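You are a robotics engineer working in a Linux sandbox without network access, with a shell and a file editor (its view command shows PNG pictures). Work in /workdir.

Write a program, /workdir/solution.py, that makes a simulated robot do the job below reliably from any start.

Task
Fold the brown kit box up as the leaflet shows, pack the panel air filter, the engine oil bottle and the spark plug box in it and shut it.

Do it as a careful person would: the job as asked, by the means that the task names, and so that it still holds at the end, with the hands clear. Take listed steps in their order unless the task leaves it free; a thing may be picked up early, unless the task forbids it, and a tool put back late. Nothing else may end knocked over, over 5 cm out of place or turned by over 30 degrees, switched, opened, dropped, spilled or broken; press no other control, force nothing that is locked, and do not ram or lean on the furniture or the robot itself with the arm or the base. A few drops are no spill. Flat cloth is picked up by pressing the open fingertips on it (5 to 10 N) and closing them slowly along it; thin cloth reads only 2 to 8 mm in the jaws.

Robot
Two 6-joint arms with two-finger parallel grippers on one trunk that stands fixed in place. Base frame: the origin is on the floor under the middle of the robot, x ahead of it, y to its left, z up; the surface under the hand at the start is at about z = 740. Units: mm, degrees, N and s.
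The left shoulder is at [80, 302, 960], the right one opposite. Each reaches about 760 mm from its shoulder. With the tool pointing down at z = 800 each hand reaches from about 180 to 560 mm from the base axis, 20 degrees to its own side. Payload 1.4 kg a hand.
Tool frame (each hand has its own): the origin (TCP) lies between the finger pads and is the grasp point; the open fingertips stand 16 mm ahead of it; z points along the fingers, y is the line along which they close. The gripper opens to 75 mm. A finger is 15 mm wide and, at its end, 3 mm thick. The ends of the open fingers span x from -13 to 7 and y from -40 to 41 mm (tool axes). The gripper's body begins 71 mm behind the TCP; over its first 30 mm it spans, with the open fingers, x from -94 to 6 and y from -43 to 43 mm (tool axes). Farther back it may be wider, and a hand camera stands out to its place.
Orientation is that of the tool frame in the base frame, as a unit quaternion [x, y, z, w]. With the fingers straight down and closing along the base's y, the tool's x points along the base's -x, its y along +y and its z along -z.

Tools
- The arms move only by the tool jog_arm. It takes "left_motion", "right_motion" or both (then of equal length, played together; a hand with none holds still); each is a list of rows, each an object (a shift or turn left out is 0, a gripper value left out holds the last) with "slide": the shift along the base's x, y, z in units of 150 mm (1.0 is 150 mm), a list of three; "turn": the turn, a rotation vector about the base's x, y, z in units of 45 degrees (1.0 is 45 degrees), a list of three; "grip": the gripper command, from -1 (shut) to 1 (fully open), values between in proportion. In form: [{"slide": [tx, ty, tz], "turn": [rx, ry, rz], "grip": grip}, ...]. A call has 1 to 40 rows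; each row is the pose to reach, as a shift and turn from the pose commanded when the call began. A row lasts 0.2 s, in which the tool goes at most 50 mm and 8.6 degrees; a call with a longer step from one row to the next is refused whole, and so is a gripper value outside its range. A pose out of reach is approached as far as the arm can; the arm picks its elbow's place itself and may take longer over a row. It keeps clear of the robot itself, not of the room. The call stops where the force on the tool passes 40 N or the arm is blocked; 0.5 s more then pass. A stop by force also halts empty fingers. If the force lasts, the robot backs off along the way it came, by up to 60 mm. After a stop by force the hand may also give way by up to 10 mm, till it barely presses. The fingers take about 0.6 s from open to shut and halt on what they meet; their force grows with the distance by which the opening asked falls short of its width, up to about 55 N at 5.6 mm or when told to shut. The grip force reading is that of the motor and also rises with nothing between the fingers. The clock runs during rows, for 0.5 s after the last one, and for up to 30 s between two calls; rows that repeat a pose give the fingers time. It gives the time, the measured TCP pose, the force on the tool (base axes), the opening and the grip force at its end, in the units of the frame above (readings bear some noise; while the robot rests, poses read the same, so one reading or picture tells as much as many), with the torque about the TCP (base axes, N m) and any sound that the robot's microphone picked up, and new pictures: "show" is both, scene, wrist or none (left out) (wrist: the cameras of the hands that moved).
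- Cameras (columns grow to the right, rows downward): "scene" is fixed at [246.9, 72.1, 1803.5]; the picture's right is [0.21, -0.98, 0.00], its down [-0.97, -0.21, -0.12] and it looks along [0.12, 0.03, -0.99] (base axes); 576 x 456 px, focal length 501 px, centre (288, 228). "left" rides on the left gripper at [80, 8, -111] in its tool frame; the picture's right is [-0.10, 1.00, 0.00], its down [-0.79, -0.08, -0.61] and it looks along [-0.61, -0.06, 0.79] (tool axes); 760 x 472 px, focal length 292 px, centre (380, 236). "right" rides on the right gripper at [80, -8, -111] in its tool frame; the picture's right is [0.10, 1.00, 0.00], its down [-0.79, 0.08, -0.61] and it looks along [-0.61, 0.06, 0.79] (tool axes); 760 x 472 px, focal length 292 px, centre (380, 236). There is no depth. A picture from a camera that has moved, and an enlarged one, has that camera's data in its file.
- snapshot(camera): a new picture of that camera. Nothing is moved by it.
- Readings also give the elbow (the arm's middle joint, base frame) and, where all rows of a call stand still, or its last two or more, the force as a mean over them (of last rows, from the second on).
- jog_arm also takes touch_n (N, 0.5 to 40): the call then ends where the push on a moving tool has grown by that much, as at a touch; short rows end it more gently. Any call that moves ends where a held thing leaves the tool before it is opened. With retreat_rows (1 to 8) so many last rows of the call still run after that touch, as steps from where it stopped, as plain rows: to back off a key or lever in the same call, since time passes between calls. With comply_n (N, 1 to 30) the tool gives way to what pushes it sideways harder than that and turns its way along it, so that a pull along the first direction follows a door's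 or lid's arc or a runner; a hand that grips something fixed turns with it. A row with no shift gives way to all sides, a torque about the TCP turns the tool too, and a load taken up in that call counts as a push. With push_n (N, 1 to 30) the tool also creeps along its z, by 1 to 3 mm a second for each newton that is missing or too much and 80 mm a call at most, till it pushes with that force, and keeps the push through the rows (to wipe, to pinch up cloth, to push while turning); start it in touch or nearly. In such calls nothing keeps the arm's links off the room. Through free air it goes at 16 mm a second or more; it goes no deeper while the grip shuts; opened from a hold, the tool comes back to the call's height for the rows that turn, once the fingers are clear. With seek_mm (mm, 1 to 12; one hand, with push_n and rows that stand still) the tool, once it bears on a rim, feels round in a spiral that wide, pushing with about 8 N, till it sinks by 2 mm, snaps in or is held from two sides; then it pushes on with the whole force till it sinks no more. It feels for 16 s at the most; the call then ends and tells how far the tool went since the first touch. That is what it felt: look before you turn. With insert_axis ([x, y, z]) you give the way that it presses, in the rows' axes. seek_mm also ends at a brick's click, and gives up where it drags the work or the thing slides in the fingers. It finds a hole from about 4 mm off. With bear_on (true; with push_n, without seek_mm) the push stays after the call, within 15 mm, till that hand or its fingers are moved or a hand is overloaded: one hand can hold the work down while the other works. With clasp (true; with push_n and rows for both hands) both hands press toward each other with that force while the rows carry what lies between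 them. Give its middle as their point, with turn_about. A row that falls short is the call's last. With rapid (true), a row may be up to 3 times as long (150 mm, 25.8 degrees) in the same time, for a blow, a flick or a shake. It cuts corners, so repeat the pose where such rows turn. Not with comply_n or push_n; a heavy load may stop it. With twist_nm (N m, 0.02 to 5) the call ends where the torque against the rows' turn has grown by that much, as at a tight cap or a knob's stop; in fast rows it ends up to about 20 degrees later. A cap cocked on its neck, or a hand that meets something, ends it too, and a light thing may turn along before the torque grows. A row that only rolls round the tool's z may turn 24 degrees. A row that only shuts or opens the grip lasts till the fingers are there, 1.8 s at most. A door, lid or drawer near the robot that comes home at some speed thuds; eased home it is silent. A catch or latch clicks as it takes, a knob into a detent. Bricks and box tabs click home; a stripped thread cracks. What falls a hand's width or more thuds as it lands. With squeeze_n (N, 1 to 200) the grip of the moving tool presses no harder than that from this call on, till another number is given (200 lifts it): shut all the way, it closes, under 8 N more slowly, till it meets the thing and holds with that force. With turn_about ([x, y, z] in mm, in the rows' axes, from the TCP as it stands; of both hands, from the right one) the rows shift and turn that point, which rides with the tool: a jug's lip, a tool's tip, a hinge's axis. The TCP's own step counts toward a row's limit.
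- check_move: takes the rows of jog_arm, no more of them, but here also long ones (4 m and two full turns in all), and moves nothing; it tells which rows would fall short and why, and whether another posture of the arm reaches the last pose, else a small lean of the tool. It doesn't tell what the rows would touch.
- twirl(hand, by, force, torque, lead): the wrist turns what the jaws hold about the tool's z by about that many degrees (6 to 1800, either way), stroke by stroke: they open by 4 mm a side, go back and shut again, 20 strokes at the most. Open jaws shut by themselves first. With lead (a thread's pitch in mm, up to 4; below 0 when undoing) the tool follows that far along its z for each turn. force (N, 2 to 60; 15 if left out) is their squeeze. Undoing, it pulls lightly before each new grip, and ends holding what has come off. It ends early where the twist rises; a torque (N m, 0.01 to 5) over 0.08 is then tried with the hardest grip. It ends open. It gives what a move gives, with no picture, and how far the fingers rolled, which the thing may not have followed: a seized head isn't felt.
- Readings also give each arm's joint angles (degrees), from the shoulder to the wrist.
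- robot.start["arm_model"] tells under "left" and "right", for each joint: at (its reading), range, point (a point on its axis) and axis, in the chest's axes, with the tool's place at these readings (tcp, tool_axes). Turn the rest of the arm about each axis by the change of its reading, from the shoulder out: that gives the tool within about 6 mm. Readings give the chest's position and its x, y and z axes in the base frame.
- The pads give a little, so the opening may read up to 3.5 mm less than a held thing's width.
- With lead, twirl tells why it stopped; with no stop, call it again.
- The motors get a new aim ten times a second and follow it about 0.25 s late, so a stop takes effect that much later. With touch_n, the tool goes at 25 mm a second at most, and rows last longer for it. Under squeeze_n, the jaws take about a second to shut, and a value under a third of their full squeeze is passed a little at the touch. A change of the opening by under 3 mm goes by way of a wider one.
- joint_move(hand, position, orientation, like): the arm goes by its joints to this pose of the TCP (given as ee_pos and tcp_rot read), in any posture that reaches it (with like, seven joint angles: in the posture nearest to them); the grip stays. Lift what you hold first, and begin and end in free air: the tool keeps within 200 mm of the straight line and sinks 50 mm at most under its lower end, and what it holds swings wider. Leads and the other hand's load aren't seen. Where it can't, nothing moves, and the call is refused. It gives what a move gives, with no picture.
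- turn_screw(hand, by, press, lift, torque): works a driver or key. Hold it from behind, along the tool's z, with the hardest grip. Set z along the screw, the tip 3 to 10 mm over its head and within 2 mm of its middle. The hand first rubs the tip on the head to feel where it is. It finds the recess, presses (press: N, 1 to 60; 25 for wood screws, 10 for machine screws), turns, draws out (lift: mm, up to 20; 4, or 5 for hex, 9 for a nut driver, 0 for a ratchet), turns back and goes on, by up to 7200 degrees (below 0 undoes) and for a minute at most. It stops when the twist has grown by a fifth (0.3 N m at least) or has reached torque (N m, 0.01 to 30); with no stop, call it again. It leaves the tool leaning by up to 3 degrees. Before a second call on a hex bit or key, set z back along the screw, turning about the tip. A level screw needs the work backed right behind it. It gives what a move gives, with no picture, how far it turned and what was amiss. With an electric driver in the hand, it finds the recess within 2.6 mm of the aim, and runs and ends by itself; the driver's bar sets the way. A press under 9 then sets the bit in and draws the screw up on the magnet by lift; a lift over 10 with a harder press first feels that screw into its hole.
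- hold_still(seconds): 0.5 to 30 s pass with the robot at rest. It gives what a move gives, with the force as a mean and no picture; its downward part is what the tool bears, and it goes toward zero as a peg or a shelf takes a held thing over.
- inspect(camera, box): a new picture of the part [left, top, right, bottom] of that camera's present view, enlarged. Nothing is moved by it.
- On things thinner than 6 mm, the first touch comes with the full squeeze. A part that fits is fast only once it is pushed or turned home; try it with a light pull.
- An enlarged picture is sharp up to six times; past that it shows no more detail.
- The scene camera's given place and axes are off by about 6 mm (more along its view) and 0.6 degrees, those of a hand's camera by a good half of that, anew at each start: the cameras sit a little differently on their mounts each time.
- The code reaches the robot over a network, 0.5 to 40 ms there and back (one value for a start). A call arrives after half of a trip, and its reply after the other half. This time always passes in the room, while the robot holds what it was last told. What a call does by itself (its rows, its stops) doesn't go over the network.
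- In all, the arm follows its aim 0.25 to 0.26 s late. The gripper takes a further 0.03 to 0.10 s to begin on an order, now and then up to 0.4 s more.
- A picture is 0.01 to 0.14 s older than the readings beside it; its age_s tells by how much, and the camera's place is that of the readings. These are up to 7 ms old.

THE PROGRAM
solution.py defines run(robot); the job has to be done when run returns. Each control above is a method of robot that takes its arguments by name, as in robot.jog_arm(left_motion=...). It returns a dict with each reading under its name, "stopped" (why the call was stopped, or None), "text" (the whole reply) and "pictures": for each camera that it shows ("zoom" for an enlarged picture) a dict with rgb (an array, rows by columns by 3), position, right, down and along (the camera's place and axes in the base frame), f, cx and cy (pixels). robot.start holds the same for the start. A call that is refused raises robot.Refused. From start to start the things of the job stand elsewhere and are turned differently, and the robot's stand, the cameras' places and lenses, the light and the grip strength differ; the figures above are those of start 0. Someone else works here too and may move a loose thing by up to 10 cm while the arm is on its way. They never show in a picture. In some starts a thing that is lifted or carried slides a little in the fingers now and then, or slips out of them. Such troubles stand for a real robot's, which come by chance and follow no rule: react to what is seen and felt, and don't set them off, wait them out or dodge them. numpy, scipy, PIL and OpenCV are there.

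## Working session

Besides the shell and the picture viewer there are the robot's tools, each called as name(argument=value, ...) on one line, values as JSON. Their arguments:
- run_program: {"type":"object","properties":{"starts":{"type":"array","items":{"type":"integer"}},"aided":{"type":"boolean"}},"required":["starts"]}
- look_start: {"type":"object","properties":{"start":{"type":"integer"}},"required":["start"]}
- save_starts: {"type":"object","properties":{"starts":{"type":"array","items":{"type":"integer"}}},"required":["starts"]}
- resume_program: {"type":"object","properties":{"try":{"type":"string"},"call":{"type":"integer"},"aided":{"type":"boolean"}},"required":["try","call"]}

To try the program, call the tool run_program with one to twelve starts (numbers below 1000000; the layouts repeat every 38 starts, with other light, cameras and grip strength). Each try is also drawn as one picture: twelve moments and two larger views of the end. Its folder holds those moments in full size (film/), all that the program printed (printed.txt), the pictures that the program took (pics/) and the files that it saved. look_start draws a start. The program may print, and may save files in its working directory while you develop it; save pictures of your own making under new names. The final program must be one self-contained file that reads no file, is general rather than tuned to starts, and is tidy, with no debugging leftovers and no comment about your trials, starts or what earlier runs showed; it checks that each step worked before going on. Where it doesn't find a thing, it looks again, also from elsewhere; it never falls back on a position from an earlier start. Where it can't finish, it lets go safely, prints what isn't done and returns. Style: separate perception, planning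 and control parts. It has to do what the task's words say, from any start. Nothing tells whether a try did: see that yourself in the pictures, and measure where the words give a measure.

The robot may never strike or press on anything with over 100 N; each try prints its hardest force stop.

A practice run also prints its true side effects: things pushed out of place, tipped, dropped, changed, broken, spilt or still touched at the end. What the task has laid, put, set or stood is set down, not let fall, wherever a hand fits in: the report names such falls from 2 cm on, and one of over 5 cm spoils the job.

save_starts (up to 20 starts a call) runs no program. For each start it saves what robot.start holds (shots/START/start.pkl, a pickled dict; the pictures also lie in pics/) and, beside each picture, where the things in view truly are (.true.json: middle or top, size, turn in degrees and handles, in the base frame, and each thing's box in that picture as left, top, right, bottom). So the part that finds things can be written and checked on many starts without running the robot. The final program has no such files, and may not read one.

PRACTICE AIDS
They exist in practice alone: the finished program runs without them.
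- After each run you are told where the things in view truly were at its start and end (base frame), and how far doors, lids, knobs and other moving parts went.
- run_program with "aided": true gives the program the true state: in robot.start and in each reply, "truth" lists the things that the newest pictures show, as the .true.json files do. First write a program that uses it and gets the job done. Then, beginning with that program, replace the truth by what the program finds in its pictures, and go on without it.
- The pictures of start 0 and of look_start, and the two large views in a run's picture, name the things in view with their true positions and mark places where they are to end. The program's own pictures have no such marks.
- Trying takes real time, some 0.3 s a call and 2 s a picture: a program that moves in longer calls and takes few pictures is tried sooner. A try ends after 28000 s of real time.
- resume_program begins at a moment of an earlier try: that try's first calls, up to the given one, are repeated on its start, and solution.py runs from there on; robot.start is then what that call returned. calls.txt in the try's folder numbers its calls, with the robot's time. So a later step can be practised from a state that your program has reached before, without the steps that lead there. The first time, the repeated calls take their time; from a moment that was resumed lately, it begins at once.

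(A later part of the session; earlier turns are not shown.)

run_program(starts=[14,15,16,17,19,20,21,22,23,24,26,27], aided=true)

```text
start 14: the program ran to its end; ended at 644 s after 472 calls; force stops 0; side effects: none; picture: runs/098_start14/film.png
truly, at the start (base frame, mm): brown kit box middle [386.0, 91.0, 741.0], turned 119.0 degrees; panel air filter middle [497.0, 335.0, 750.0], turned 177.0 degrees; brown kit box inside top [382.0, 89.0, 743.0], turned 119.0 degrees; engine oil bottle middle [344.0, -247.0, 752.0], turned 4.0 degrees; spark plug box middle [272.0, 364.0, 752.0], turned 95.0 degrees; brown kit box lid middle [233.0, 6.0, 741.0], turned to -0.0 degrees (shut 90.0, open 0.0); brown kit box right inner wall middle [295.0, 254.0, 741.0], turned to 0.0 degrees (shut 90.0, open 0.0); brown kit box back wall middle [309.0, 48.0, 741.0], turned to -0.0 degrees (shut 90.0, open 0.0); brown kit box left lid wing middle [282.0, -85.0, 741.0], turned to 0.0 degrees (shut 90.0, open 0.0); brown kit box right wall top middle [311.0, 226.0, 741.0], turned to 0.0 degrees (shut 90.0, open 0.0); brown kit box left back ear middle [366.0, -53.0, 741.0], turned to 0.0 degrees (shut 90.0, open 0.0); brown kit box right outer wall middle [326.0, 198.0, 741.0], turned to -0.0 degrees (shut 90.0, open 0.0); brown kit box tuck flap middle [161.0, -34.0, 741.0], turned to -0.0 degrees (shut 90.0, open 0.0); brown kit box right front ear middle [405.0, 234.0, 741.0], turned to -0.0 degrees (shut 90.0, open 0.0); brown kit box right lid wing middle [182.0, 96.0, 741.0], turned to 0.0 degrees (shut 90.0, open 0.0); brown kit box right back ear middle [254.0, 150.0, 741.0], turned to 0.0 degrees (shut 90.0, open 0.0)
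truly, at the end (base frame, mm): spark plug box middle [432.0, -10.0, 755.0], turned 1.0 degrees; brown kit box right front ear middle [399.0, -98.0, 771.0], turned to 89.5 degrees (shut 90.0, open 0.0); brown kit box right wall top middle [434.0, -97.0, 799.0], turned to 92.7 degrees (shut 90.0, open 0.0); brown kit box left wall top middle [432.0, 83.0, 799.0], turned to 93.6 degrees (shut 90.0, open 0.0); brown kit box right outer wall middle [434.0, -101.0, 771.0], turned to 89.5 degrees (shut 90.0, open 0.0); brown kit box left outer wall middle [432.0, 86.0, 771.0], turned to 89.5 degrees (shut 90.0, open 0.0); brown kit box right inner wall middle [434.0, -94.0, 771.0], turned to 86.6 degrees (shut 90.0, open 0.0); brown kit box right lid wing middle [437.0, -90.0, 776.0], turned to 88.9 degrees (shut 90.0, open 0.0); brown kit box left inner wall middle [432.0, 79.0, 771.0], turned to 85.7 degrees (shut 90.0, open 0.0); brown kit box left lid wing middle [435.0, 75.0, 776.0], turned to 88.9 degrees (shut 90.0, open 0.0); brown kit box front wall middle [372.0, -8.0, 770.0], turned to 84.9 degrees (shut 90.0, open 0.0)
truly, parts that move: brown kit box lid turns from 90 (shut) to 0 (open) degrees: -0 at the start, -25.9 to 94.2 on the way, 94.1 at the end; brown kit box right inner wall turns from 90 (shut) to 0 (open) degrees: 0 at the start, 0 to 111.8 on the way, 86.6 at the end; brown kit box back wall turns from 90 (shut) to 0 (open) degrees: -0 at the start, -0 to 139 on the way, 88.2 at the end; brown kit box left lid wing turns from 90 (shut) to 0 (open) degrees: 0 at the start, -0.8 to 95.1 on the way, 88.9 at the end; brown kit box right wall top turns from 90 (shut) to 0 (open) degrees: 0 at the start, 0 to 95.5 on the way, 92.7 at the end; brown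 kit box left back ear turns from 90 (shut) to 0 (open) degrees: 0 at the start, -4.6 to 172 on the way, 89.5 at the end; brown kit box right outer wall turns from 90 (shut) to 0 (open) degrees: -0 at the start, -0 to 90.7 on the way, 89.5 at the end; brown kit box tuck flap turns from 90 (shut) to 0 (open) degrees: -0 at the start, -2.1 to 107.6 on the way, 85 at the end

start 15: the program ran to its end; ended at 602 s after 484 calls; force stops 2, the hardest at 45 N; side effects: none; picture: runs/098_start15/film.png
truly, at the start (base frame, mm): brown kit box middle [469.0, -19.0, 741.0], turned -164.0 degrees; panel air filter middle [485.0, 219.0, 750.0], turned -152.0 degrees; brown kit box inside top [470.0, -23.0, 743.0], turned -164.0 degrees; engine oil bottle middle [410.0, -314.0, 752.0], turned 89.0 degrees; spark plug box middle [561.0, 361.0, 752.0], turned -83.0 degrees; brown kit box right inner wall middle [289.0, -69.0, 741.0], turned to 0.0 degrees (shut 90.0, open 0.0); brown kit box right wall top middle [319.0, -61.0, 741.0], turned to 0.0 degrees (shut 90.0, open 0.0); brown kit box right outer wall middle [351.0, -52.0, 741.0], turned to -0.0 degrees (shut 90.0, open 0.0); brown kit box right back ear middle [380.0, -134.0, 741.0], turned to 0.0 degrees (shut 90.0, open 0.0); brown kit box right front ear middle [333.0, 33.0, 741.0], turned to -0.0 degrees (shut 90.0, open 0.0); brown kit box front wall middle [445.0, 66.0, 741.0], turned to 0.0 degrees (shut 90.0, open 0.0); brown kit box right lid wing middle [416.0, -216.0, 741.0], turned to 0.0 degrees (shut 90.0, open 0.0); brown kit box left front ear middle [557.0, 96.0, 741.0], turned to -0.0 degrees (shut 90.0, open 0.0); brown kit box back wall middle [492.0, -104.0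, 741.0], turned to -0.0 degrees (shut 90.0, open 0.0); brown kit box lid middle [516.0, -187.0, 741.0], turned to -0.0 degrees (shut 90.0, open 0.0); brown kit box left outer wall middle [586.0, 14.0, 741.0], turned to -0.0 degrees (shut 90.0, open 0.0)
truly, at the end (base frame, mm): brown kit box middle [428.0, -1.0, 741.0], turned -90.0 degrees; panel air filter middle [434.0, 43.0, 753.0], turned -180.0 degrees; brown kit box inside top [432.0, -1.0, 743.0], turned -90.0 degrees; engine oil bottle middle [430.0, -47.0, 755.0], turned 1.0 degrees; spark plug box middle [561.0, 361.0, 752.0], turned -83.0 degrees; brown kit box left wall top middle [428.0, 90.0, 800.0], turned to 85.8 degrees (shut 90.0, open 0.0); brown kit box right wall top middle [428.0, -91.0, 799.0], turned to 92.8 degrees (shut 90.0, open 0.0); brown kit box left lid wing middle [493.0, 103.0, 858.0], turned to 0.0 degrees (shut 90.0, open 0.0); brown kit box right lid wing middle [493.0, -104.0, 858.0], turned to 0.0 degrees (shut 90.0, open 0.0); brown kit box right front ear middle [393.0, -91.0, 771.0], turned to 89.7 degrees (shut 90.0, open 0.0); brown kit box left outer wall middle [428.0, 93.0, 771.0], turned to 89.5 degrees (shut 90.0, open 0.0); brown kit box right outer wall middle [428.0, -94.0, 771.0], turned to 89.5 degrees (shut 90.0, open 0.0); brown kit box left inner wall middle [428.0, 86.0, 771.0], turned to 93.4 degrees (shut 90.0, open 0.0); brown kit box right inner wall middle [428.0, -87.0, 771.0], turned to 86.5 degrees (shut 90.0, open 0.0)
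truly, parts that move: brown kit box right inner wall turns from 90 (shut) to 0 (open) degrees: 0 at the start, 0 to 110.5 on the way, 86.5 at the end; brown kit box right wall top turns from 90 (shut) to 0 (open) degrees: 0 at the start, 0 to 96.4 on the way, 92.8 at the end; brown kit box right outer wall turns from 90 (shut) to 0 (open) degrees: -0 at the start, -0 to 90.7 on the way, 89.5 at the end; brown kit box right back ear turns from 90 (shut) to 0 (open) degrees: 0 at the start, -6.2 to 170.8 on the way, 89.6 at the end; brown kit box right front ear turns from 90 (shut) to 0 (open) degrees: -0 at the start, -12.7 to 172 on the way, 89.7 at the end; brown kit box front wall turns from 90 (shut) to 0 (open) degrees: 0 at the start, 0 to 140.9 on the way, 85.9 at the end; brown kit box right lid wing turns from 90 (shut) to 0 (open) degrees: 0 at the start, 0 to 0 on the way, 0 at the end; brown kit box left front ear turns from 90 (shut) to 0 (open) degrees: -0 at the start, -12.7 to 172 on the way, 89.5 at the end

start 16: the program ran to its end; ended at 712 s after 554 calls; force stops 1, the hardest at 40 N; side effects: none; picture: runs/098_start16/film.png
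truly, at the start (base frame, mm): brown kit box middle [349.0, -46.0, 741.0], turned -108.0 degrees; panel air filter middle [292.0, 293.0, 750.0], turned 81.0 degrees; brown kit box inside top [353.0, -47.0, 743.0], turned -108.0 degrees; engine oil bottle middle [431.0, -340.0, 752.0], turned 133.0 degrees; spark plug box middle [573.0, 160.0, 752.0], turned 71.0 degrees; brown kit box left front ear middle [303.0, 92.0, 741.0], turned to -0.0 degrees (shut 90.0, open 0.0); brown kit box left wall top middle [397.0, 101.0, 741.0], turned to 0.0 degrees (shut 90.0, open 0.0); brown kit box left outer wall middle [387.0, 71.0, 741.0], turned to -0.0 degrees (shut 90.0, open 0.0); brown kit box left inner wall middle [407.0, 132.0, 741.0], turned to 0.0 degrees (shut 90.0, open 0.0); brown kit box right front ear middle [230.0, -129.0, 741.0], turned to -0.0 degrees (shut 90.0, open 0.0); brown kit box front wall middle [265.0, -18.0, 741.0], turned to 0.0 degrees (shut 90.0, open 0.0); brown kit box right outer wall middle [311.0, -162.0, 741.0], turned to -0.0 degrees (shut 90.0, open 0.0); brown kit box right wall top middle [300.0, -193.0, 741.0], turned to 0.0 degrees (shut 90.0, open 0.0); brown kit box right inner wall middle [290.0, -223.0, 741.0], turned to 0.0 degrees (shut 90.0, open 0.0); brown kit box left back ear middle [467.0, 37.0, 741.0], turned to 0.0 degrees (shut 90.0, open 0.0); brown kit box right back ear middle [395.0, -183.0, 741.0], turned to 0.0 degrees (shut 90.0, open 0.0)
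truly, at the end (base frame, mm): spark plug box middle [426.0, -8.0, 755.0], turned 0.0 degrees; brown kit box right wall top middle [423.0, -97.0, 799.0], turned to 92.6 degrees (shut 90.0, open 0.0); brown kit box right front ear middle [388.0, -96.0, 771.0], turned to 89.5 degrees (shut 90.0, open 0.0); brown kit box left wall top middle [424.0, 84.0, 799.0], turned to 93.8 degrees (shut 90.0, open 0.0); brown kit box right outer wall middle [423.0, -100.0, 771.0], turned to 89.5 degrees (shut 90.0, open 0.0); brown kit box right inner wall middle [423.0, -93.0, 771.0], turned to 86.7 degrees (shut 90.0, open 0.0); brown kit box left outer wall middle [424.0, 87.0, 771.0], turned to 89.5 degrees (shut 90.0, open 0.0); brown kit box right lid wing middle [428.0, -89.0, 776.0], turned to 88.9 degrees (shut 90.0, open 0.0); brown kit box left inner wall middle [424.0, 80.0, 771.0], turned to 85.5 degrees (shut 90.0, open 0.0)
truly, parts that move: brown kit box left front ear turns from 90 (shut) to 0 (open) degrees: -0 at the start, -14.6 to 172 on the way, 89.5 at the end; brown kit box left wall top turns from 90 (shut) to 0 (open) degrees: 0 at the start, 0 to 94.9 on the way, 93.8 at the end; brown kit box left outer wall turns from 90 (shut) to 0 (open) degrees: -0 at the start, -0 to 90.8 on the way, 89.5 at the end; brown kit box left inner wall turns from 90 (shut) to 0 (open) degrees: 0 at the start, 0 to 108.1 on the way, 85.5 at the end; brown kit box right front ear turns from 90 (shut) to 0 (open) degrees: -0 at the start, -14.6 to 172 on the way, 89.5 at the end; brown kit box front wall turns from 90 (shut) to 0 (open) degrees: 0 at the start, 0 to 141.8 on the way, 84.9 at the end; brown kit box right outer wall turns from 90 (shut) to 0 (open) degrees: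 -0 at the start, -0 to 90.7 on the way, 89.5 at the end; brown kit box right wall top turns from 90 (shut) to 0 (open) degrees: 0 at the start, 0 to 96.2 on the way, 92.6 at the end

start 17: the program ran to its end; ended at 789 s after 606 calls; force stops 0; side effects: none; picture: runs/098_start17/film.png
truly, at the start (base frame, mm): brown kit box middle [374.0, -10.0, 741.0], turned -64.0 degrees; panel air filter middle [529.0, 340.0, 750.0], turned 96.0 degrees; brown kit box inside top [378.0, -9.0, 743.0], turned -64.0 degrees; engine oil bottle middle [402.0, -300.0, 752.0], turned 126.0 degrees; spark plug box middle [422.0, 408.0, 752.0], turned -166.0 degrees; brown kit box front wall middle [296.0, -49.0, 741.0], turned to 0.0 degrees (shut 90.0, open 0.0); brown kit box right front ear middle [348.0, -153.0, 741.0], turned to -0.0 degrees (shut 90.0, open 0.0); brown kit box right outer wall middle [429.0, -120.0, 741.0], turned to -0.0 degrees (shut 90.0, open 0.0); brown kit box left inner wall middle [292.0, 157.0, 741.0], turned to 0.0 degrees (shut 90.0, open 0.0); brown kit box left wall top middle [306.0, 129.0, 741.0], turned to 0.0 degrees (shut 90.0, open 0.0); brown kit box left back ear middle [401.0, 132.0, 741.0], turned to 0.0 degrees (shut 90.0, open 0.0); brown kit box right wall top middle [443.0, -149.0, 741.0], turned to 0.0 degrees (shut 90.0, open 0.0); brown kit box left front ear middle [245.0, 55.0, 741.0], turned to -0.0 degrees (shut 90.0, open 0.0); brown kit box left outer wall middle [320.0, 100.0, 741.0], turned to -0.0 degrees (shut 90.0, open 0.0); brown kit box back wall middle [454.0, 29.0, 741.0], turned to -0.0 degrees (shut 90.0, open 0.0); brown kit box right inner wall middle [457.0, -178.0, 741.0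], turned to 0.0 degrees (shut 90.0, open 0.0)
truly, at the end (base frame, mm): spark plug box middle [424.0, -1.0, 755.0], turned -179.0 degrees; brown kit box right wall top middle [423.0, -91.0, 799.0], turned to 91.7 degrees (shut 90.0, open 0.0); brown kit box right front ear middle [387.0, -91.0, 772.0], turned to 89.5 degrees (shut 90.0, open 0.0); brown kit box left wall top middle [420.0, 90.0, 800.0], turned to 89.2 degrees (shut 90.0, open 0.0); brown kit box right outer wall middle [423.0, -94.0, 771.0], turned to 89.5 degrees (shut 90.0, open 0.0); brown kit box left outer wall middle [419.0, 93.0, 771.0], turned to 89.5 degrees (shut 90.0, open 0.0); brown kit box right inner wall middle [423.0, -87.0, 771.0], turned to 87.6 degrees (shut 90.0, open 0.0); brown kit box left inner wall middle [420.0, 86.0, 771.0], turned to 90.1 degrees (shut 90.0, open 0.0); brown kit box right lid wing middle [426.0, -83.0, 776.0], turned to 88.9 degrees (shut 90.0, open 0.0); brown kit box left lid wing middle [423.0, 82.0, 776.0], turned to 88.9 degrees (shut 90.0, open 0.0)
truly, parts that move: brown kit box front wall turns from 90 (shut) to 0 (open) degrees: 0 at the start, 0 to 141.3 on the way, 84.5 at the end; brown kit box right front ear turns from 90 (shut) to 0 (open) degrees: -0 at the start, -13.6 to 172 on the way, 89.5 at the end; brown kit box right outer wall turns from 90 (shut) to 0 (open) degrees: -0 at the start, -0 to 90.7 on the way, 89.5 at the end; brown kit box left inner wall turns from 90 (shut) to 0 (open) degrees: 0 at the start, 0 to 107.2 on the way, 90.1 at the end; brown kit box left wall top turns from 90 (shut) to 0 (open) degrees: 0 at the start, 0 to 91.9 on the way, 89.2 at the end; brown kit box left back ear turns from 90 (shut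) to 0 (open) degrees: 0 at the start, -2.2 to 167.2 on the way, 89.5 at the end; brown kit box right wall top turns from 90 (shut) to 0 (open) degrees: 0 at the start, 0 to 92.8 on the way, 91.7 at the end; brown kit box left front ear turns from 90 (shut) to 0 (open) degrees: -0 at the start, -13.6 to 172 on the way, 89.5 at the end

start 19: the program ran to its end; ended at 674 s after 502 calls; force stops 3, the hardest at 48 N; side effects: none; picture: runs/098_start19/film.png
truly, at the start (base frame, mm): brown kit box middle [384.0, -169.0, 741.0], turned 83.0 degrees; panel air filter middle [436.0, 116.0, 750.0], turned 34.0 degrees; brown kit box inside top [380.0, -168.0, 743.0], turned 83.0 degrees; engine oil bottle middle [469.0, -471.0, 752.0], turned 62.0 degrees; spark plug box middle [335.0, 245.0, 752.0], turned 48.0 degrees; brown kit box right back ear middle [312.0, -43.0, 741.0], turned to 0.0 degrees (shut 90.0, open 0.0); brown kit box left back ear middle [283.0, -273.0, 741.0], turned to 0.0 degrees (shut 90.0, open 0.0); brown kit box right lid wing middle [223.0, -44.0, 741.0], turned to 0.0 degrees (shut 90.0, open 0.0); brown kit box back wall middle [296.0, -158.0, 741.0], turned to -0.0 degrees (shut 90.0, open 0.0); brown kit box left outer wall middle [368.0, -290.0, 741.0], turned to -0.0 degrees (shut 90.0, open 0.0); brown kit box left wall top middle [364.0, -323.0, 741.0], turned to 0.0 degrees (shut 90.0, open 0.0); brown kit box right wall top middle [403.0, -15.0, 741.0], turned to 0.0 degrees (shut 90.0, open 0.0); brown kit box left lid wing middle [196.0, -249.0, 741.0], turned to 0.0 degrees (shut 90.0, open 0.0); brown kit box right inner wall middle [408.0, 16.0, 741.0], turned to 0.0 degrees (shut 90.0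, open 0.0); brown kit box left inner wall middle [360.0, -354.0, 741.0], turned to 0.0 degrees (shut 90.0, open 0.0); brown kit box right outer wall middle [399.0, -48.0, 741.0], turned to -0.0 degrees (shut 90.0, open 0.0)
truly, at the end (base frame, mm): brown kit box middle [419.0, 5.0, 741.0], turned -88.0 degrees; spark plug box middle [423.0, 4.0, 755.0], turned 2.0 degrees; brown kit box left wall top middle [416.0, 96.0, 800.0], turned to 87.9 degrees (shut 90.0, open 0.0); brown kit box right front ear middle [387.0, -86.0, 772.0], turned to 89.5 degrees (shut 90.0, open 0.0); brown kit box right wall top middle [422.0, -85.0, 799.0], turned to 92.0 degrees (shut 90.0, open 0.0); brown kit box left outer wall middle [416.0, 99.0, 771.0], turned to 89.5 degrees (shut 90.0, open 0.0); brown kit box right outer wall middle [422.0, -88.0, 771.0], turned to 89.5 degrees (shut 90.0, open 0.0); brown kit box left inner wall middle [416.0, 92.0, 771.0], turned to 91.4 degrees (shut 90.0, open 0.0); brown kit box right inner wall middle [422.0, -81.0, 771.0], turned to 87.3 degrees (shut 90.0, open 0.0); brown kit box left lid wing middle [422.0, 88.0, 776.0], turned to 88.9 degrees (shut 90.0, open 0.0); brown kit box right lid wing middle [428.0, -77.0, 776.0], turned to 88.9 degrees (shut 90.0, open 0.0)
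truly, parts that move: brown kit box right back ear turns from 90 (shut) to 0 (open) degrees: 0 at the start, -8.5 to 171.9 on the way, 89.5 at the end; brown kit box left back ear turns from 90 (shut) to 0 (open) degrees: 0 at the start, -2.1 to 166.6 on the way, 89.5 at the end; brown kit box right lid wing turns from 90 (shut) to 0 (open) degrees: 0 at the start, -1.8 to 88.9 on the way, 88.9 at the end; brown kit box back wall turns from 90 (shut) to 0 (open) degrees: -0 at the start, -0 to 139.8 on the way, 85.4 at the end; brown kit box left outer wall turns from 90 (shut) to 0 (open) degrees: -0 at the start, -0 to 91.1 on the way, 89.5 at the end; brown kit box left wall top turns from 90 (shut) to 0 (open) degrees: 0 at the start, 0 to 89.2 on the way, 87.9 at the end; brown kit box right wall top turns from 90 (shut) to 0 (open) degrees: 0 at the start, 0 to 93.3 on the way, 92 at the end; brown kit box left lid wing turns from 90 (shut) to 0 (open) degrees: 0 at the start, -2.3 to 97.2 on the way, 88.9 at the end

start 20: the program ran to its end; ended at 771 s after 572 calls; force stops 0; side effects: none; picture: runs/098_start20/film.png
truly, at the start (base frame, mm): brown kit box middle [395.0, 50.0, 741.0], turned -103.0 degrees; panel air filter middle [624.0, 298.0, 750.0], turned 89.0 degrees; brown kit box inside top [399.0, 49.0, 743.0], turned -103.0 degrees; engine oil bottle middle [614.0, -149.0, 752.0], turned -11.0 degrees; spark plug box middle [498.0, 354.0, 752.0], turned 75.0 degrees; brown kit box right front ear middle [284.0, -43.0, 741.0], turned to -0.0 degrees (shut 90.0, open 0.0); brown kit box right outer wall middle [367.0, -69.0, 741.0], turned to -0.0 degrees (shut 90.0, open 0.0); brown kit box right wall top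 middle [360.0, -100.0, 741.0], turned to 0.0 degrees (shut 90.0, open 0.0); brown kit box front wall middle [310.0, 70.0, 741.0], turned to 0.0 degrees (shut 90.0, open 0.0); brown kit box right inner wall middle [353.0, -131.0, 741.0], turned to 0.0 degrees (shut 90.0, open 0.0); brown kit box right back ear middle [453.0, -82.0, 741.0], turned to 0.0 degrees (shut 90.0, open 0.0); brown kit box back wall middle [481.0, 30.0, 741.0], turned to -0.0 degrees (shut 90.0, open 0.0); brown kit box left front ear middle [337.0, 183.0, 741.0], turned to -0.0 degrees (shut 90.0, open 0.0); brown kit box left outer wall middle [423.0, 170.0, 741.0], turned to -0.0 degrees (shut 90.0, open 0.0); brown kit box right lid wing middle [543.0, -90.0, 741.0], turned to 0.0 degrees (shut 90.0, open 0.0); brown kit box left wall top middle [431.0, 201.0, 741.0], turned to 0.0 degrees (shut 90.0, open 0.0)
truly, at the end (base frame, mm): brown kit box middle [415.0, 1.0, 741.0], turned -90.0 degrees; panel air filter middle [422.0, 47.0, 753.0], turned -3.0 degrees; brown kit box inside top [419.0, 1.0, 743.0], turned -90.0 degrees; engine oil bottle middle [419.0, -26.0, 755.0], turned -3.0 degrees; spark plug box middle [419.0, 10.0, 755.0], turned -1.0 degrees; brown kit box right wall top middle [415.0, -126.0, 792.0], turned to 39.7 degrees (shut 90.0, open 0.0); brown kit box left lid wing middle [465.0, 96.0, 859.0], turned to 54.6 degrees (shut 90.0, open 0.0); brown kit box right inner wall middle [415.0, -98.0, 801.0], turned to 73.7 degrees (shut 90.0, open 0.0); brown kit box left wall top middle [416.0, 92.0, 799.0], turned to 90.9 degrees (shut 90.0, open 0.0); brown kit box right lid wing middle [465.0, -94.0, 859.0], turned to 50.8 degrees (shut 90.0, open 0.0); brown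 kit box left front ear middle [383.0, 92.0, 769.0], turned to 89.7 degrees (shut 90.0, open 0.0); brown kit box right outer wall middle [415.0, -109.0, 765.0], turned to 53.7 degrees (shut 90.0, open 0.0); brown kit box right front ear middle [382.0, -83.0, 769.0], turned to 101.2 degrees (shut 90.0, open 0.0); brown kit box left outer wall middle [416.0, 95.0, 771.0], turned to 89.5 degrees (shut 90.0, open 0.0); brown kit box left inner wall middle [416.0, 88.0, 771.0], turned to 88.4 degrees (shut 90.0, open 0.0); brown kit box right back ear middle [450.0, -83.0, 771.0], turned to 101.5 degrees (shut 90.0, open 0.0)
truly, parts that move: brown kit box right front ear turns from 90 (shut) to 0 (open) degrees: -0 at the start, -16.7 to 172 on the way, 101.2 at the end; brown kit box right outer wall turns from 90 (shut) to 0 (open) degrees: -0 at the start, -0 to 90.7 on the way, 53.7 at the end; brown kit box right wall top turns from 90 (shut) to 0 (open) degrees: 0 at the start, 0 to 98.5 on the way, 39.7 at the end; brown kit box front wall turns from 90 (shut) to 0 (open) degrees: 0 at the start, 0 to 142.3 on the way, 91.3 at the end; brown kit box right inner wall turns from 90 (shut) to 0 (open) degrees: 0 at the start, 0 to 111.2 on the way, 73.7 at the end; brown kit box right back ear turns from 90 (shut) to 0 (open) degrees: 0 at the start, -8.9 to 172 on the way, 101.5 at the end; brown kit box back wall turns from 90 (shut) to 0 (open) degrees: -0 at the start, -0 to 139.7 on the way, 86.7 at the end; brown kit box left front ear turns from 90 (shut) to 0 (open) degrees: -0 at the start, -16.7 to 172 on the way, 89.7 at the end

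start 21: the program ran to its end; ended at 244 s after 222 calls; force stops 0; side effects: none; picture: runs/098_start21/film.png
truly, at the start (base frame, mm): brown kit box middle [500.0, 77.0, 741.0], turned 169.0 degrees; panel air filter middle [545.0, 303.0, 750.0], turned 151.0 degrees; brown kit box inside top [499.0, 73.0, 743.0], turned 169.0 degrees; engine oil bottle middle [602.0, -311.0, 752.0], turned -121.0 degrees; spark plug box middle [386.0, 291.0, 752.0], turned -95.0 degrees; brown kit box right front ear middle [403.0, 185.0, 741.0], turned to -0.0 degrees (shut 90.0, open 0.0); brown kit box right inner wall middle [317.0, 114.0, 741.0], turned to 0.0 degrees (shut 90.0, open 0.0); brown kit box right wall top middle [348.0, 108.0, 741.0], turned to 0.0 degrees (shut 90.0, open 0.0); brown kit box right outer wall middle [380.0, 101.0, 741.0], turned to -0.0 degrees (shut 90.0, open 0.0); brown kit box right lid wing middle [364.0, -75.0, 741.0], turned to 0.0 degrees (shut 90.0, open 0.0); brown kit box right back ear middle [369.0, 15.0, 741.0], turned to 0.0 degrees (shut 90.0, open 0.0); brown kit box front wall middle [517.0, 163.0, 741.0], turned to 0.0 degrees (shut 90.0, open 0.0); brown kit box lid middle [465.0, -94.0, 741.0], turned to -0.0 degrees (shut 90.0, open 0.0); brown kit box tuck flap middle [449.0, -175.0, 741.0], turned to -0.0 degrees (shut 90.0, open 0.0); brown kit box back wall middle [482.0, -9.0, 741.0], turned to -0.0 degrees (shut 90.0, open 0.0); brown kit box left front ear middle [630.0, 140.0, 741.0], turned to -0.0 degrees (shut 90.0, open 0.0)
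truly, at the end (base frame, mm): brown kit box middle [467.0, 47.0, 742.0], turned 175.0 degrees; panel air filter middle [545.0, 303.0, 750.0], turned 151.0 degrees; brown kit box inside top [467.0, 43.0, 743.0], turned 175.0 degrees; engine oil bottle middle [602.0, -311.0, 752.0], turned -121.0 degrees; spark plug box middle [405.0, 447.0, 752.0], turned -169.0 degrees; brown kit box right front ear middle [359.0, 144.0, 744.0], turned to 5.0 degrees (shut 90.0, open 0.0); brown kit box tuck flap middle [444.0, -209.0, 742.0], turned to 0.4 degrees (shut 90.0, open 0.0); brown kit box right lid wing middle [348.0, -119.0, 742.0], turned to 0.6 degrees (shut 90.0, open 0.0); brown kit box right inner wall middle [281.0, 64.0, 742.0], turned to 0.9 degrees (shut 90.0, open 0.0); brown kit box right wall top middle [313.0, 61.0, 742.0], turned to 0.7 degrees (shut 90.0, open 0.0); brown kit box right outer wall middle [345.0, 58.0, 742.0], turned to -0.3 degrees (shut 90.0, open 0.0); brown kit box lid middle [451.0, -126.0, 742.0], turned to 0.1 degrees (shut 90.0, open 0.0); brown kit box front wall middle [475.0, 135.0, 742.0], turned to -0.9 degrees (shut 90.0, open 0.0); brown kit box right back ear middle [344.0, -29.0, 742.0], turned to -0.1 degrees (shut 90.0, open 0.0)
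truly, parts that move: brown kit box right front ear turns from 90 (shut) to 0 (open) degrees: -0 at the start, -0 to 6.7 on the way, 5 at the end; brown kit box right inner wall turns from 90 (shut) to 0 (open) degrees: 0 at the start, 0 to 0.9 on the way, 0.9 at the end; brown kit box right wall top turns from 90 (shut) to 0 (open) degrees: 0 at the start, 0 to 0.7 on the way, 0.7 at the end; brown kit box right outer wall turns from 90 (shut) to 0 (open) degrees: -0 at the start, -0.4 to 1.6 on the way, -0.3 at the end; brown kit box right lid wing turns from 90 (shut) to 0 (open) degrees: 0 at the start, 0 to 1.4 on the way, 0.6 at the end; brown kit box right back ear turns from 90 (shut) to 0 (open) degrees: 0 at the start, -0.1 to 1.3 on the way, -0.1 at the end; brown kit box front wall turns from 90 (shut) to 0 (open) degrees: 0 at the start, -3.1 to 1.3 on the way, -0.9 at the end; brown kit box lid turns from 90 (shut) to 0 (open) degrees: -0 at the start, -0.1 to 0.1 on the way, 0.1 at the end

start 22: the program ran to its end; ended at 680 s after 501 calls; force stops 0; side effects: none; picture: runs/098_start22/film.png
truly, at the start (base frame, mm): brown kit box middle [483.0, -96.0, 741.0], turned 43.0 degrees; panel air filter middle [329.0, 290.0, 750.0], turned 93.0 degrees; brown kit box inside top [480.0, -93.0, 743.0], turned 43.0 degrees; engine oil bottle middle [542.0, -378.0, 752.0], turned -58.0 degrees; spark plug box middle [575.0, 349.0, 752.0], turned 77.0 degrees; brown kit box tuck flap middle [308.0, 93.0, 741.0], turned to -0.0 degrees (shut 90.0, open 0.0); brown kit box lid middle [364.0, 32.0, 741.0], turned to -0.0 degrees (shut 90.0, open 0.0); brown kit box left lid wing middle [287.0, -37.0, 741.0], turned to 0.0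 degrees (shut 90.0, open 0.0); brown kit box right lid wing middle [439.0, 103.0, 741.0], turned to 0.0 degrees (shut 90.0, open 0.0); brown kit box back wall middle [423.0, -31.0, 741.0], turned to -0.0 degrees (shut 90.0, open 0.0); brown kit box left back ear middle [339.0, -111.0, 741.0], turned to 0.0 degrees (shut 90.0, open 0.0); brown kit box left inner wall middle [346.0, -223.0, 741.0], turned to 0.0 degrees (shut 90.0, open 0.0); brown kit box right back ear middle [509.0, 47.0, 741.0], turned to 0.0 degrees (shut 90.0, open 0.0); brown kit box left front ear middle [457.0, -238.0, 741.0], turned to -0.0 degrees (shut 90.0, open 0.0); brown kit box left wall top middle [369.0, -201.0, 741.0], turned to 0.0 degrees (shut 90.0, open 0.0); brown kit box left outer wall middle [393.0, -179.0, 741.0], turned to -0.0 degrees (shut 90.0, open 0.0)
truly, at the end (base frame, mm): spark plug box middle [429.0, -1.0, 755.0], turned -1.0 degrees; brown kit box left wall top middle [429.0, 88.0, 800.0], turned to 86.6 degrees (shut 90.0, open 0.0); brown kit box right wall top middle [428.0, -92.0, 799.0], turned to 92.1 degrees (shut 90.0, open 0.0); brown kit box right front ear middle [392.0, -92.0, 772.0], turned to 89.5 degrees (shut 90.0, open 0.0); brown kit box right outer wall middle [428.0, -96.0, 771.0], turned to 89.5 degrees (shut 90.0, open 0.0); brown kit box left inner wall middle [429.0, 84.0, 771.0], turned to 92.7 degrees (shut 90.0, open 0.0); brown kit box right lid wing middle [432.0, -85.0, 776.0], turned to 88.9 degrees (shut 90.0, open 0.0)
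truly, parts that move: brown kit box tuck flap turns from 90 (shut) to 0 (open) degrees: -0 at the start, -1.3 to 103.3 on the way, 83.8 at the end; brown kit box lid turns from 90 (shut) to 0 (open) degrees: -0 at the start, -25.9 to 95.2 on the way, 95.2 at the end; brown kit box left lid wing turns from 90 (shut) to 0 (open) degrees: 0 at the start, -1.1 to 97.1 on the way, 88.9 at the end; brown kit box right lid wing turns from 90 (shut) to 0 (open) degrees: 0 at the start, -1.2 to 88.9 on the way, 88.9 at the end; brown kit box back wall turns from 90 (shut) to 0 (open) degrees: -0 at the start, -0 to 138.8 on the way, 87.1 at the end; brown kit box left back ear turns from 90 (shut) to 0 (open) degrees: 0 at the start, -4 to 172 on the way, 89.5 at the end; brown kit box left inner wall turns from 90 (shut) to 0 (open) degrees: 0 at the start, 0 to 107.8 on the way, 92.7 at the end; brown kit box right back ear turns from 90 (shut) to 0 (open) degrees: 0 at the start, -6.5 to 171.8 on the way, 89.5 at the end

start 23: the program ran to its end; ended at 674 s after 508 calls; force stops 0; side effects: none; picture: runs/098_start23/film.png
truly, at the start (base frame, mm): brown kit box middle [405.0, 12.0, 742.0], turned -105.0 degrees; panel air filter middle [370.0, 349.0, 750.0], turned 3.0 degrees; brown kit box inside top [409.0, 11.0, 743.0], turned -105.0 degrees; engine oil bottle middle [518.0, -207.0, 752.0], turned -161.0 degrees; spark plug box middle [395.0, 505.0, 752.0], turned -86.0 degrees; brown kit box left front ear middle [350.0, 146.0, 742.0], turned to -0.0 degrees (shut 90.0, open 0.0); brown kit box left inner wall middle [452.0, 193.0, 741.0], turned to 0.0 degrees (shut 90.0, open 0.0); brown kit box left wall top middle [444.0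, 162.0, 742.0], turned to 0.0 degrees (shut 90.0, open 0.0); brown kit box left outer wall middle [436.0, 131.0, 742.0], turned to -0.0 degrees (shut 90.0, open 0.0); brown kit box front wall middle [320.0, 34.0, 742.0], turned to 0.0 degrees (shut 90.0, open 0.0); brown kit box left back ear middle [518.0, 102.0, 741.0], turned to 0.0 degrees (shut 90.0, open 0.0); brown kit box right inner wall middle [358.0, -169.0, 742.0], turned to 0.0 degrees (shut 90.0, open 0.0); brown kit box right wall top middle [366.0, -138.0, 742.0], turned to 0.0 degrees (shut 90.0, open 0.0); brown kit box back wall middle [490.0, -10.0, 741.0], turned to 0.0 degrees (shut 90.0, open 0.0); brown kit box right outer wall middle [374.0, -106.0, 742.0], turned to -0.0 degrees (shut 90.0, open 0.0); brown kit box left lid wing middle [601.0, 68.0, 742.0], turned to 0.0 degrees (shut 90.0, open 0.0)
truly, at the end (base frame, mm): spark plug box middle [415.0, 0.0, 755.0], turned -176.0 degrees; brown kit box left wall top middle [409.0, 90.0, 799.0], turned to 91.2 degrees (shut 90.0, open 0.0); brown kit box right front ear middle [386.0, -92.0, 772.0], turned to 89.5 degrees (shut 90.0, open 0.0); brown kit box right wall top middle [422.0, -90.0, 799.0], turned to 90.9 degrees (shut 90.0, open 0.0); brown kit box left outer wall middle [409.0, 94.0, 771.0], turned to 89.5 degrees (shut 90.0, open 0.0); brown kit box left inner wall middle [409.0, 87.0, 771.0], turned to 88.1 degrees (shut 90.0, open 0.0); brown kit box right outer wall middle [422.0, -93.0, 771.0], turned to 89.5 degrees (shut 90.0, open 0.0); brown kit box right lid wing middle [425.0, -82.0, 776.0], turned to 88.9 degrees (shut 90.0, open 0.0); brown kit box front wall middle [354.0, -4.0, 770.0], turned to 84.5 degrees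 (shut 90.0, open 0.0)
truly, parts that move: brown kit box left front ear turns from 90 (shut) to 0 (open) degrees: -0 at the start, -13.2 to 172 on the way, 89.5 at the end; brown kit box left inner wall turns from 90 (shut) to 0 (open) degrees: 0 at the start, 0 to 110.5 on the way, 88.1 at the end; brown kit box left wall top turns from 90 (shut) to 0 (open) degrees: 0 at the start, 0 to 93 on the way, 91.2 at the end; brown kit box left outer wall turns from 90 (shut) to 0 (open) degrees: -0 at the start, -0 to 90.8 on the way, 89.5 at the end; brown kit box front wall turns from 90 (shut) to 0 (open) degrees: 0 at the start, 0 to 141.1 on the way, 84.5 at the end; brown kit box left back ear turns from 90 (shut) to 0 (open) degrees: 0 at the start, -5.9 to 171.7 on the way, 89.5 at the end; brown kit box right inner wall turns from 90 (shut) to 0 (open) degrees: 0 at the start, 0 to 111.5 on the way, 88.4 at the end; brown kit box right wall top turns from 90 (shut) to 0 (open) degrees: 0 at the start, 0 to 92.8 on the way, 90.9 at the end

start 24: the program ran to its end; ended at 307 s after 352 calls; force stops 0; side effects: none; picture: runs/098_start24/film.png
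truly, at the start (base frame, mm): brown kit box middle [434.0, 23.0, 741.0], turned 121.0 degrees; panel air filter middle [576.0, 286.0, 750.0], turned 122.0 degrees; brown kit box inside top [430.0, 21.0, 743.0], turned 121.0 degrees; engine oil bottle middle [384.0, -390.0, 752.0], turned 139.0 degrees; spark plug box middle [524.0, 413.0, 752.0], turned -174.0 degrees; brown kit box lid middle [284.0, -67.0, 741.0], turned to -0.0 degrees (shut 90.0, open 0.0); brown kit box tuck flap middle [213.0, -109.0, 741.0], turned to -0.0 degrees (shut 90.0, open 0.0); brown kit box right lid wing middle [230.0, 21.0, 741.0], turned to 0.0 degrees (shut 90.0, open 0.0); brown kit box back wall middle [358.0, -23.0, 741.0], turned to -0.0 degrees (shut 90.0, open 0.0); brown kit box left lid wing middle [336.0, -156.0, 741.0], turned to 0.0 degrees (shut 90.0, open 0.0); brown kit box right back ear middle [300.0, 78.0, 741.0], turned to 0.0 degrees (shut 90.0, open 0.0); brown kit box left back ear middle [419.0, -121.0, 741.0], turned to 0.0 degrees (shut 90.0, open 0.0); brown kit box right outer wall middle [371.0, 128.0, 741.0], turned to -0.0 degrees (shut 90.0, open 0.0); brown kit box left outer wall middle [497.0, -82.0, 741.0], turned to -0.0 degrees (shut 90.0, open 0.0); brown kit box right wall top middle [354.0, 156.0, 741.0], turned to 0.0 degrees (shut 90.0, open 0.0); brown kit box left wall top middle [513.0, -110.0, 741.0], turned to 0.0 degrees (shut 90.0, open 0.0)
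truly, at the end (base frame, mm): brown kit box middle [363.0, 4.0, 742.0], turned 161.0 degrees; panel air filter middle [576.0, 286.0, 750.0], turned 122.0 degrees; brown kit box inside top [362.0, 0.0, 743.0], turned 161.0 degrees; engine oil bottle middle [566.0, -333.0, 752.0], turned 179.0 degrees; spark plug box middle [480.0, 457.0, 752.0], turned -170.0 degrees; brown kit box tuck flap middle [280.0, -239.0, 742.0], turned to 0.0 degrees (shut 90.0, open 0.0); brown kit box lid middle [307.0, -161.0, 742.0], turned to -0.0 degrees (shut 90.0, open 0.0); brown kit box right lid wing middle [209.0, -129.0, 742.0], turned to 0.0 degrees (shut 90.0, open 0.0); brown kit box left lid wing middle [404.0, -196.0, 742.0], turned to 0.0 degrees (shut 90.0, open 0.0); brown kit box right front ear middle [282.0, 124.0, 742.0], turned to 0.0 degrees (shut 90.0, open 0.0); brown kit box right inner wall middle [187.0, 64.0, 742.0], turned to -0.0 degrees (shut 90.0, open 0.0); brown kit box back wall middle [335.0, -80.0, 742.0], turned to 0.0 degrees (shut 90.0, open 0.0); brown kit box right wall top middle [217.0, 54.0, 742.0], turned to -0.0 degrees (shut 90.0, open 0.0); brown kit box right outer wall middle [247.0, 44.0, 742.0], turned to 0.0 degrees (shut 90.0, open 0.0); brown kit box front wall middle [392.0, 87.0, 742.0], turned to -0.0 degrees (shut 90.0, open 0.0); brown kit box right back ear middle [225.0, -40.0, 742.0], turned to 0.0 degrees (shut 90.0, open 0.0)
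truly, parts that move: brown kit box lid turns from 90 (shut) to 0 (open) degrees: -0 at the start, -0 to -0 on the way, -0 at the end; brown kit box tuck flap turns from 90 (shut) to 0 (open) degrees: -0 at the start, -0 to -0 on the way, 0 at the end; brown kit box right lid wing turns from 90 (shut) to 0 (open) degrees: 0 at the start, 0 to 0 on the way, 0 at the end; brown kit box back wall turns from 90 (shut) to 0 (open) degrees: -0 at the start, -0 to -0 on the way, 0 at the end; brown kit box left lid wing turns from 90 (shut) to 0 (open) degrees: 0 at the start, 0 to 0 on the way, 0 at the end; brown kit box right back ear turns from 90 (shut) to 0 (open) degrees: 0 at the start, 0 to 0 on the way, 0 at the end; brown kit box left back ear turns from 90 (shut) to 0 (open) degrees: 0 at the start, 0 to 0 on the way, 0 at the end; brown kit box right outer wall turns from 90 (shut) to 0 (open) degrees: -0 at the start, -0 to -0 on the way, 0 at the end

start 26: the program ran to its end; ended at 649 s after 488 calls; force stops 0; side effects: none; picture: runs/098_start26/film.png
truly, at the start (base frame, mm): brown kit box middle [351.0, -29.0, 741.0], turned -103.0 degrees; panel air filter middle [518.0, 199.0, 750.0], turned 10.0 degrees; brown kit box inside top [355.0, -29.0, 743.0], turned -103.0 degrees; engine oil bottle middle [455.0, -308.0, 752.0], turned 67.0 degrees; spark plug box middle [294.0, 295.0, 752.0], turned -84.0 degrees; brown kit box right outer wall middle [324.0, -148.0, 741.0], turned to -0.0 degrees (shut 90.0, open 0.0); brown kit box right wall top middle [317.0, -180.0, 741.0], turned to 0.0 degrees (shut 90.0, open 0.0); brown kit box right front ear middle [241.0, -123.0, 741.0], turned to -0.0 degrees (shut 90.0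, open 0.0); brown kit box right inner wall middle [310.0, -211.0, 741.0], turned to 0.0 degrees (shut 90.0, open 0.0); brown kit box right back ear middle [410.0, -161.0, 741.0], turned to 0.0 degrees (shut 90.0, open 0.0); brown kit box front wall middle [265.0, -10.0, 741.0], turned to 0.0 degrees (shut 90.0, open 0.0); brown kit box back wall middle [437.0, -48.0, 741.0], turned to -0.0 degrees (shut 90.0, open 0.0); brown kit box left front ear middle [292.0, 104.0, 741.0], turned to -0.0 degrees (shut 90.0, open 0.0); brown kit box right lid wing middle [500.0, -168.0, 741.0], turned to 0.0 degrees (shut 90.0, open 0.0); brown kit box lid middle [521.0, -67.0, 741.0], turned to -0.0 degrees (shut 90.0, open 0.0); brown kit box left outer wall middle [378.0, 91.0, 741.0], turned to -0.0 degrees (shut 90.0, open 0.0)
truly, at the end (base frame, mm): spark plug box middle [427.0, -7.0, 755.0], turned 2.0 degrees; brown kit box right front ear middle [392.0, -96.0, 772.0], turned to 89.5 degrees (shut 90.0, open 0.0); brown kit box right wall top middle [428.0, -95.0, 799.0], turned to 90.7 degrees (shut 90.0, open 0.0); brown kit box left wall top middle [423.0, 85.0, 799.0], turned to 91.0 degrees (shut 90.0, open 0.0); brown kit box right outer wall middle [428.0, -99.0, 771.0], turned to 89.5 degrees (shut 90.0, open 0.0); brown kit box left outer wall middle [423.0, 88.0, 771.0], turned to 89.5 degrees (shut 90.0, open 0.0); brown kit box right lid wing middle [430.0, -87.0, 776.0], turned to 88.9 degrees (shut 90.0, open 0.0); brown kit box left inner wall middle [423.0, 81.0, 771.0], turned to 88.3 degrees (shut 90.0, open 0.0)
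truly, parts that move: brown kit box right outer wall turns from 90 (shut) to 0 (open) degrees: -0 at the start, -0 to 90.7 on the way, 89.5 at the end; brown kit box right wall top turns from 90 (shut) to 0 (open) degrees: 0 at the start, 0 to 92.3 on the way, 90.7 at the end; brown kit box right front ear turns from 90 (shut) to 0 (open) degrees: -0 at the start, -14.5 to 172 on the way, 89.5 at the end; brown kit box right inner wall turns from 90 (shut) to 0 (open) degrees: 0 at the start, 0 to 112.2 on the way, 88.6 at the end; brown kit box right back ear turns from 90 (shut) to 0 (open) degrees: 0 at the start, -7.1 to 172 on the way, 89.5 at the end; brown kit box front wall turns from 90 (shut) to 0 (open) degrees: 0 at the start, 0 to 141.7 on the way, 84.5 at the end; brown kit box back wall turns from 90 (shut) to 0 (open) degrees: -0 at the start, -0 to 139.1 on the way, 88.7 at the end; brown kit box left front ear turns from 90 (shut) to 0 (open) degrees: -0 at the start, -14.5 to 172 on the way, 89.5 at the end

start 27: the program ran to its end; ended at 329 s after 363 calls; force stops 0; side effects: none; picture: runs/098_start27/film.png
truly, at the start (base frame, mm): brown kit box middle [361.0, -11.0, 741.0], turned 42.0 degrees; panel air filter middle [426.0, 366.0, 750.0], turned 75.0 degrees; brown kit box inside top [359.0, -8.0, 743.0], turned 42.0 degrees; engine oil bottle middle [282.0, -325.0, 752.0], turned -146.0 degrees; spark plug box middle [270.0, 320.0, 752.0], turned 28.0 degrees; brown kit box left outer wall middle [270.0, -92.0, 741.0], turned to -0.0 degrees (shut 90.0, open 0.0); brown kit box right lid wing middle [322.0, 189.0, 741.0], turned to 0.0 degrees (shut 90.0, open 0.0); brown kit box left front ear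 middle [332.0, -153.0, 741.0], turned to -0.0 degrees (shut 90.0, open 0.0); brown kit box left wall top middle [245.0, -114.0, 741.0], turned to 0.0 degrees (shut 90.0, open 0.0); brown kit box left inner wall middle [221.0, -135.0, 741.0], turned to 0.0 degrees (shut 90.0, open 0.0); brown kit box front wall middle [419.0, -77.0, 741.0], turned to 0.0 degrees (shut 90.0, open 0.0); brown kit box left back ear middle [217.0, -23.0, 741.0], turned to 0.0 degrees (shut 90.0, open 0.0); brown kit box right back ear middle [391.0, 131.0, 741.0], turned to 0.0 degrees (shut 90.0, open 0.0); brown kit box lid middle [246.0, 119.0, 741.0], turned to -0.0 degrees (shut 90.0, open 0.0); brown kit box tuck flap middle [191.0, 181.0, 741.0], turned to -0.0 degrees (shut 90.0, open 0.0); brown kit box back wall middle [303.0, 55.0, 741.0], turned to -0.0 degrees (shut 90.0, open 0.0)
truly, at the end (base frame, mm): brown kit box middle [386.0, -3.0, 742.0], turned 165.0 degrees; panel air filter middle [581.0, 258.0, 750.0], turned -3.0 degrees; brown kit box inside top [385.0, -7.0, 743.0], turned 165.0 degrees; engine oil bottle middle [423.0, -530.0, 752.0], turned 163.0 degrees; spark plug box middle [430.0, 455.0, 752.0], turned 12.0 degrees; brown kit box tuck flap middle [321.0, -252.0, 742.0], turned to 0.0 degrees (shut 90.0, open 0.0); brown kit box right lid wing middle [242.0, -147.0, 742.0], turned to 0.0 degrees (shut 90.0, open 0.0); brown kit box lid middle [342.0, -172.0, 742.0], turned to -0.0 degrees (shut 90.0, open 0.0); brown kit box right front ear middle [296.0, 110.0, 742.0], turned to 0.0 degrees (shut 90.0, open 0.0); brown kit box left lid wing middle [442.0, -199.0, 742.0], turned to 0.0 degrees (shut 90.0, open 0.0); brown kit box back wall middle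 [364.0, -88.0, 742.0], turned to 0.0 degrees (shut 90.0, open 0.0); brown kit box right back ear middle [252.0, -58.0, 742.0], turned to 0.0 degrees (shut 90.0, open 0.0); brown kit box right inner wall middle [205.0, 44.0, 742.0], turned to 0.0 degrees (shut 90.0, open 0.0); brown kit box right wall top middle [236.0, 36.0, 742.0], turned to 0.0 degrees (shut 90.0, open 0.0); brown kit box front wall middle [408.0, 82.0, 742.0], turned to -0.0 degrees (shut 90.0, open 0.0); brown kit box right outer wall middle [267.0, 28.0, 742.0], turned to 0.0 degrees (shut 90.0, open 0.0)
truly, parts that move: brown kit box left outer wall turns from 90 (shut) to 0 (open) degrees: -0 at the start, -0 to 0.1 on the way, -0 at the end; brown kit box right lid wing turns from 90 (shut) to 0 (open) degrees: 0 at the start, 0 to 0 on the way, 0 at the end; brown kit box left front ear turns from 90 (shut) to 0 (open) degrees: -0 at the start, -0 to 0.1 on the way, 0.1 at the end; brown kit box left wall top turns from 90 (shut) to 0 (open) degrees: 0 at the start, 0 to 0 on the way, 0 at the end; brown kit box left inner wall turns from 90 (shut) to 0 (open) degrees: 0 at the start, 0 to 0 on the way, 0 at the end; brown kit box front wall turns from 90 (shut) to 0 (open) degrees: 0 at the start, 0 to 0.1 on the way, -0 at the end; brown kit box left back ear turns from 90 (shut) to 0 (open) degrees: 0 at the start, 0 to 0 on the way, 0 at the end; brown kit box right back ear turns from 90 (shut) to 0 (open) degrees: 0 at the start, 0 to 0.1 on the way, 0 at the end
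```

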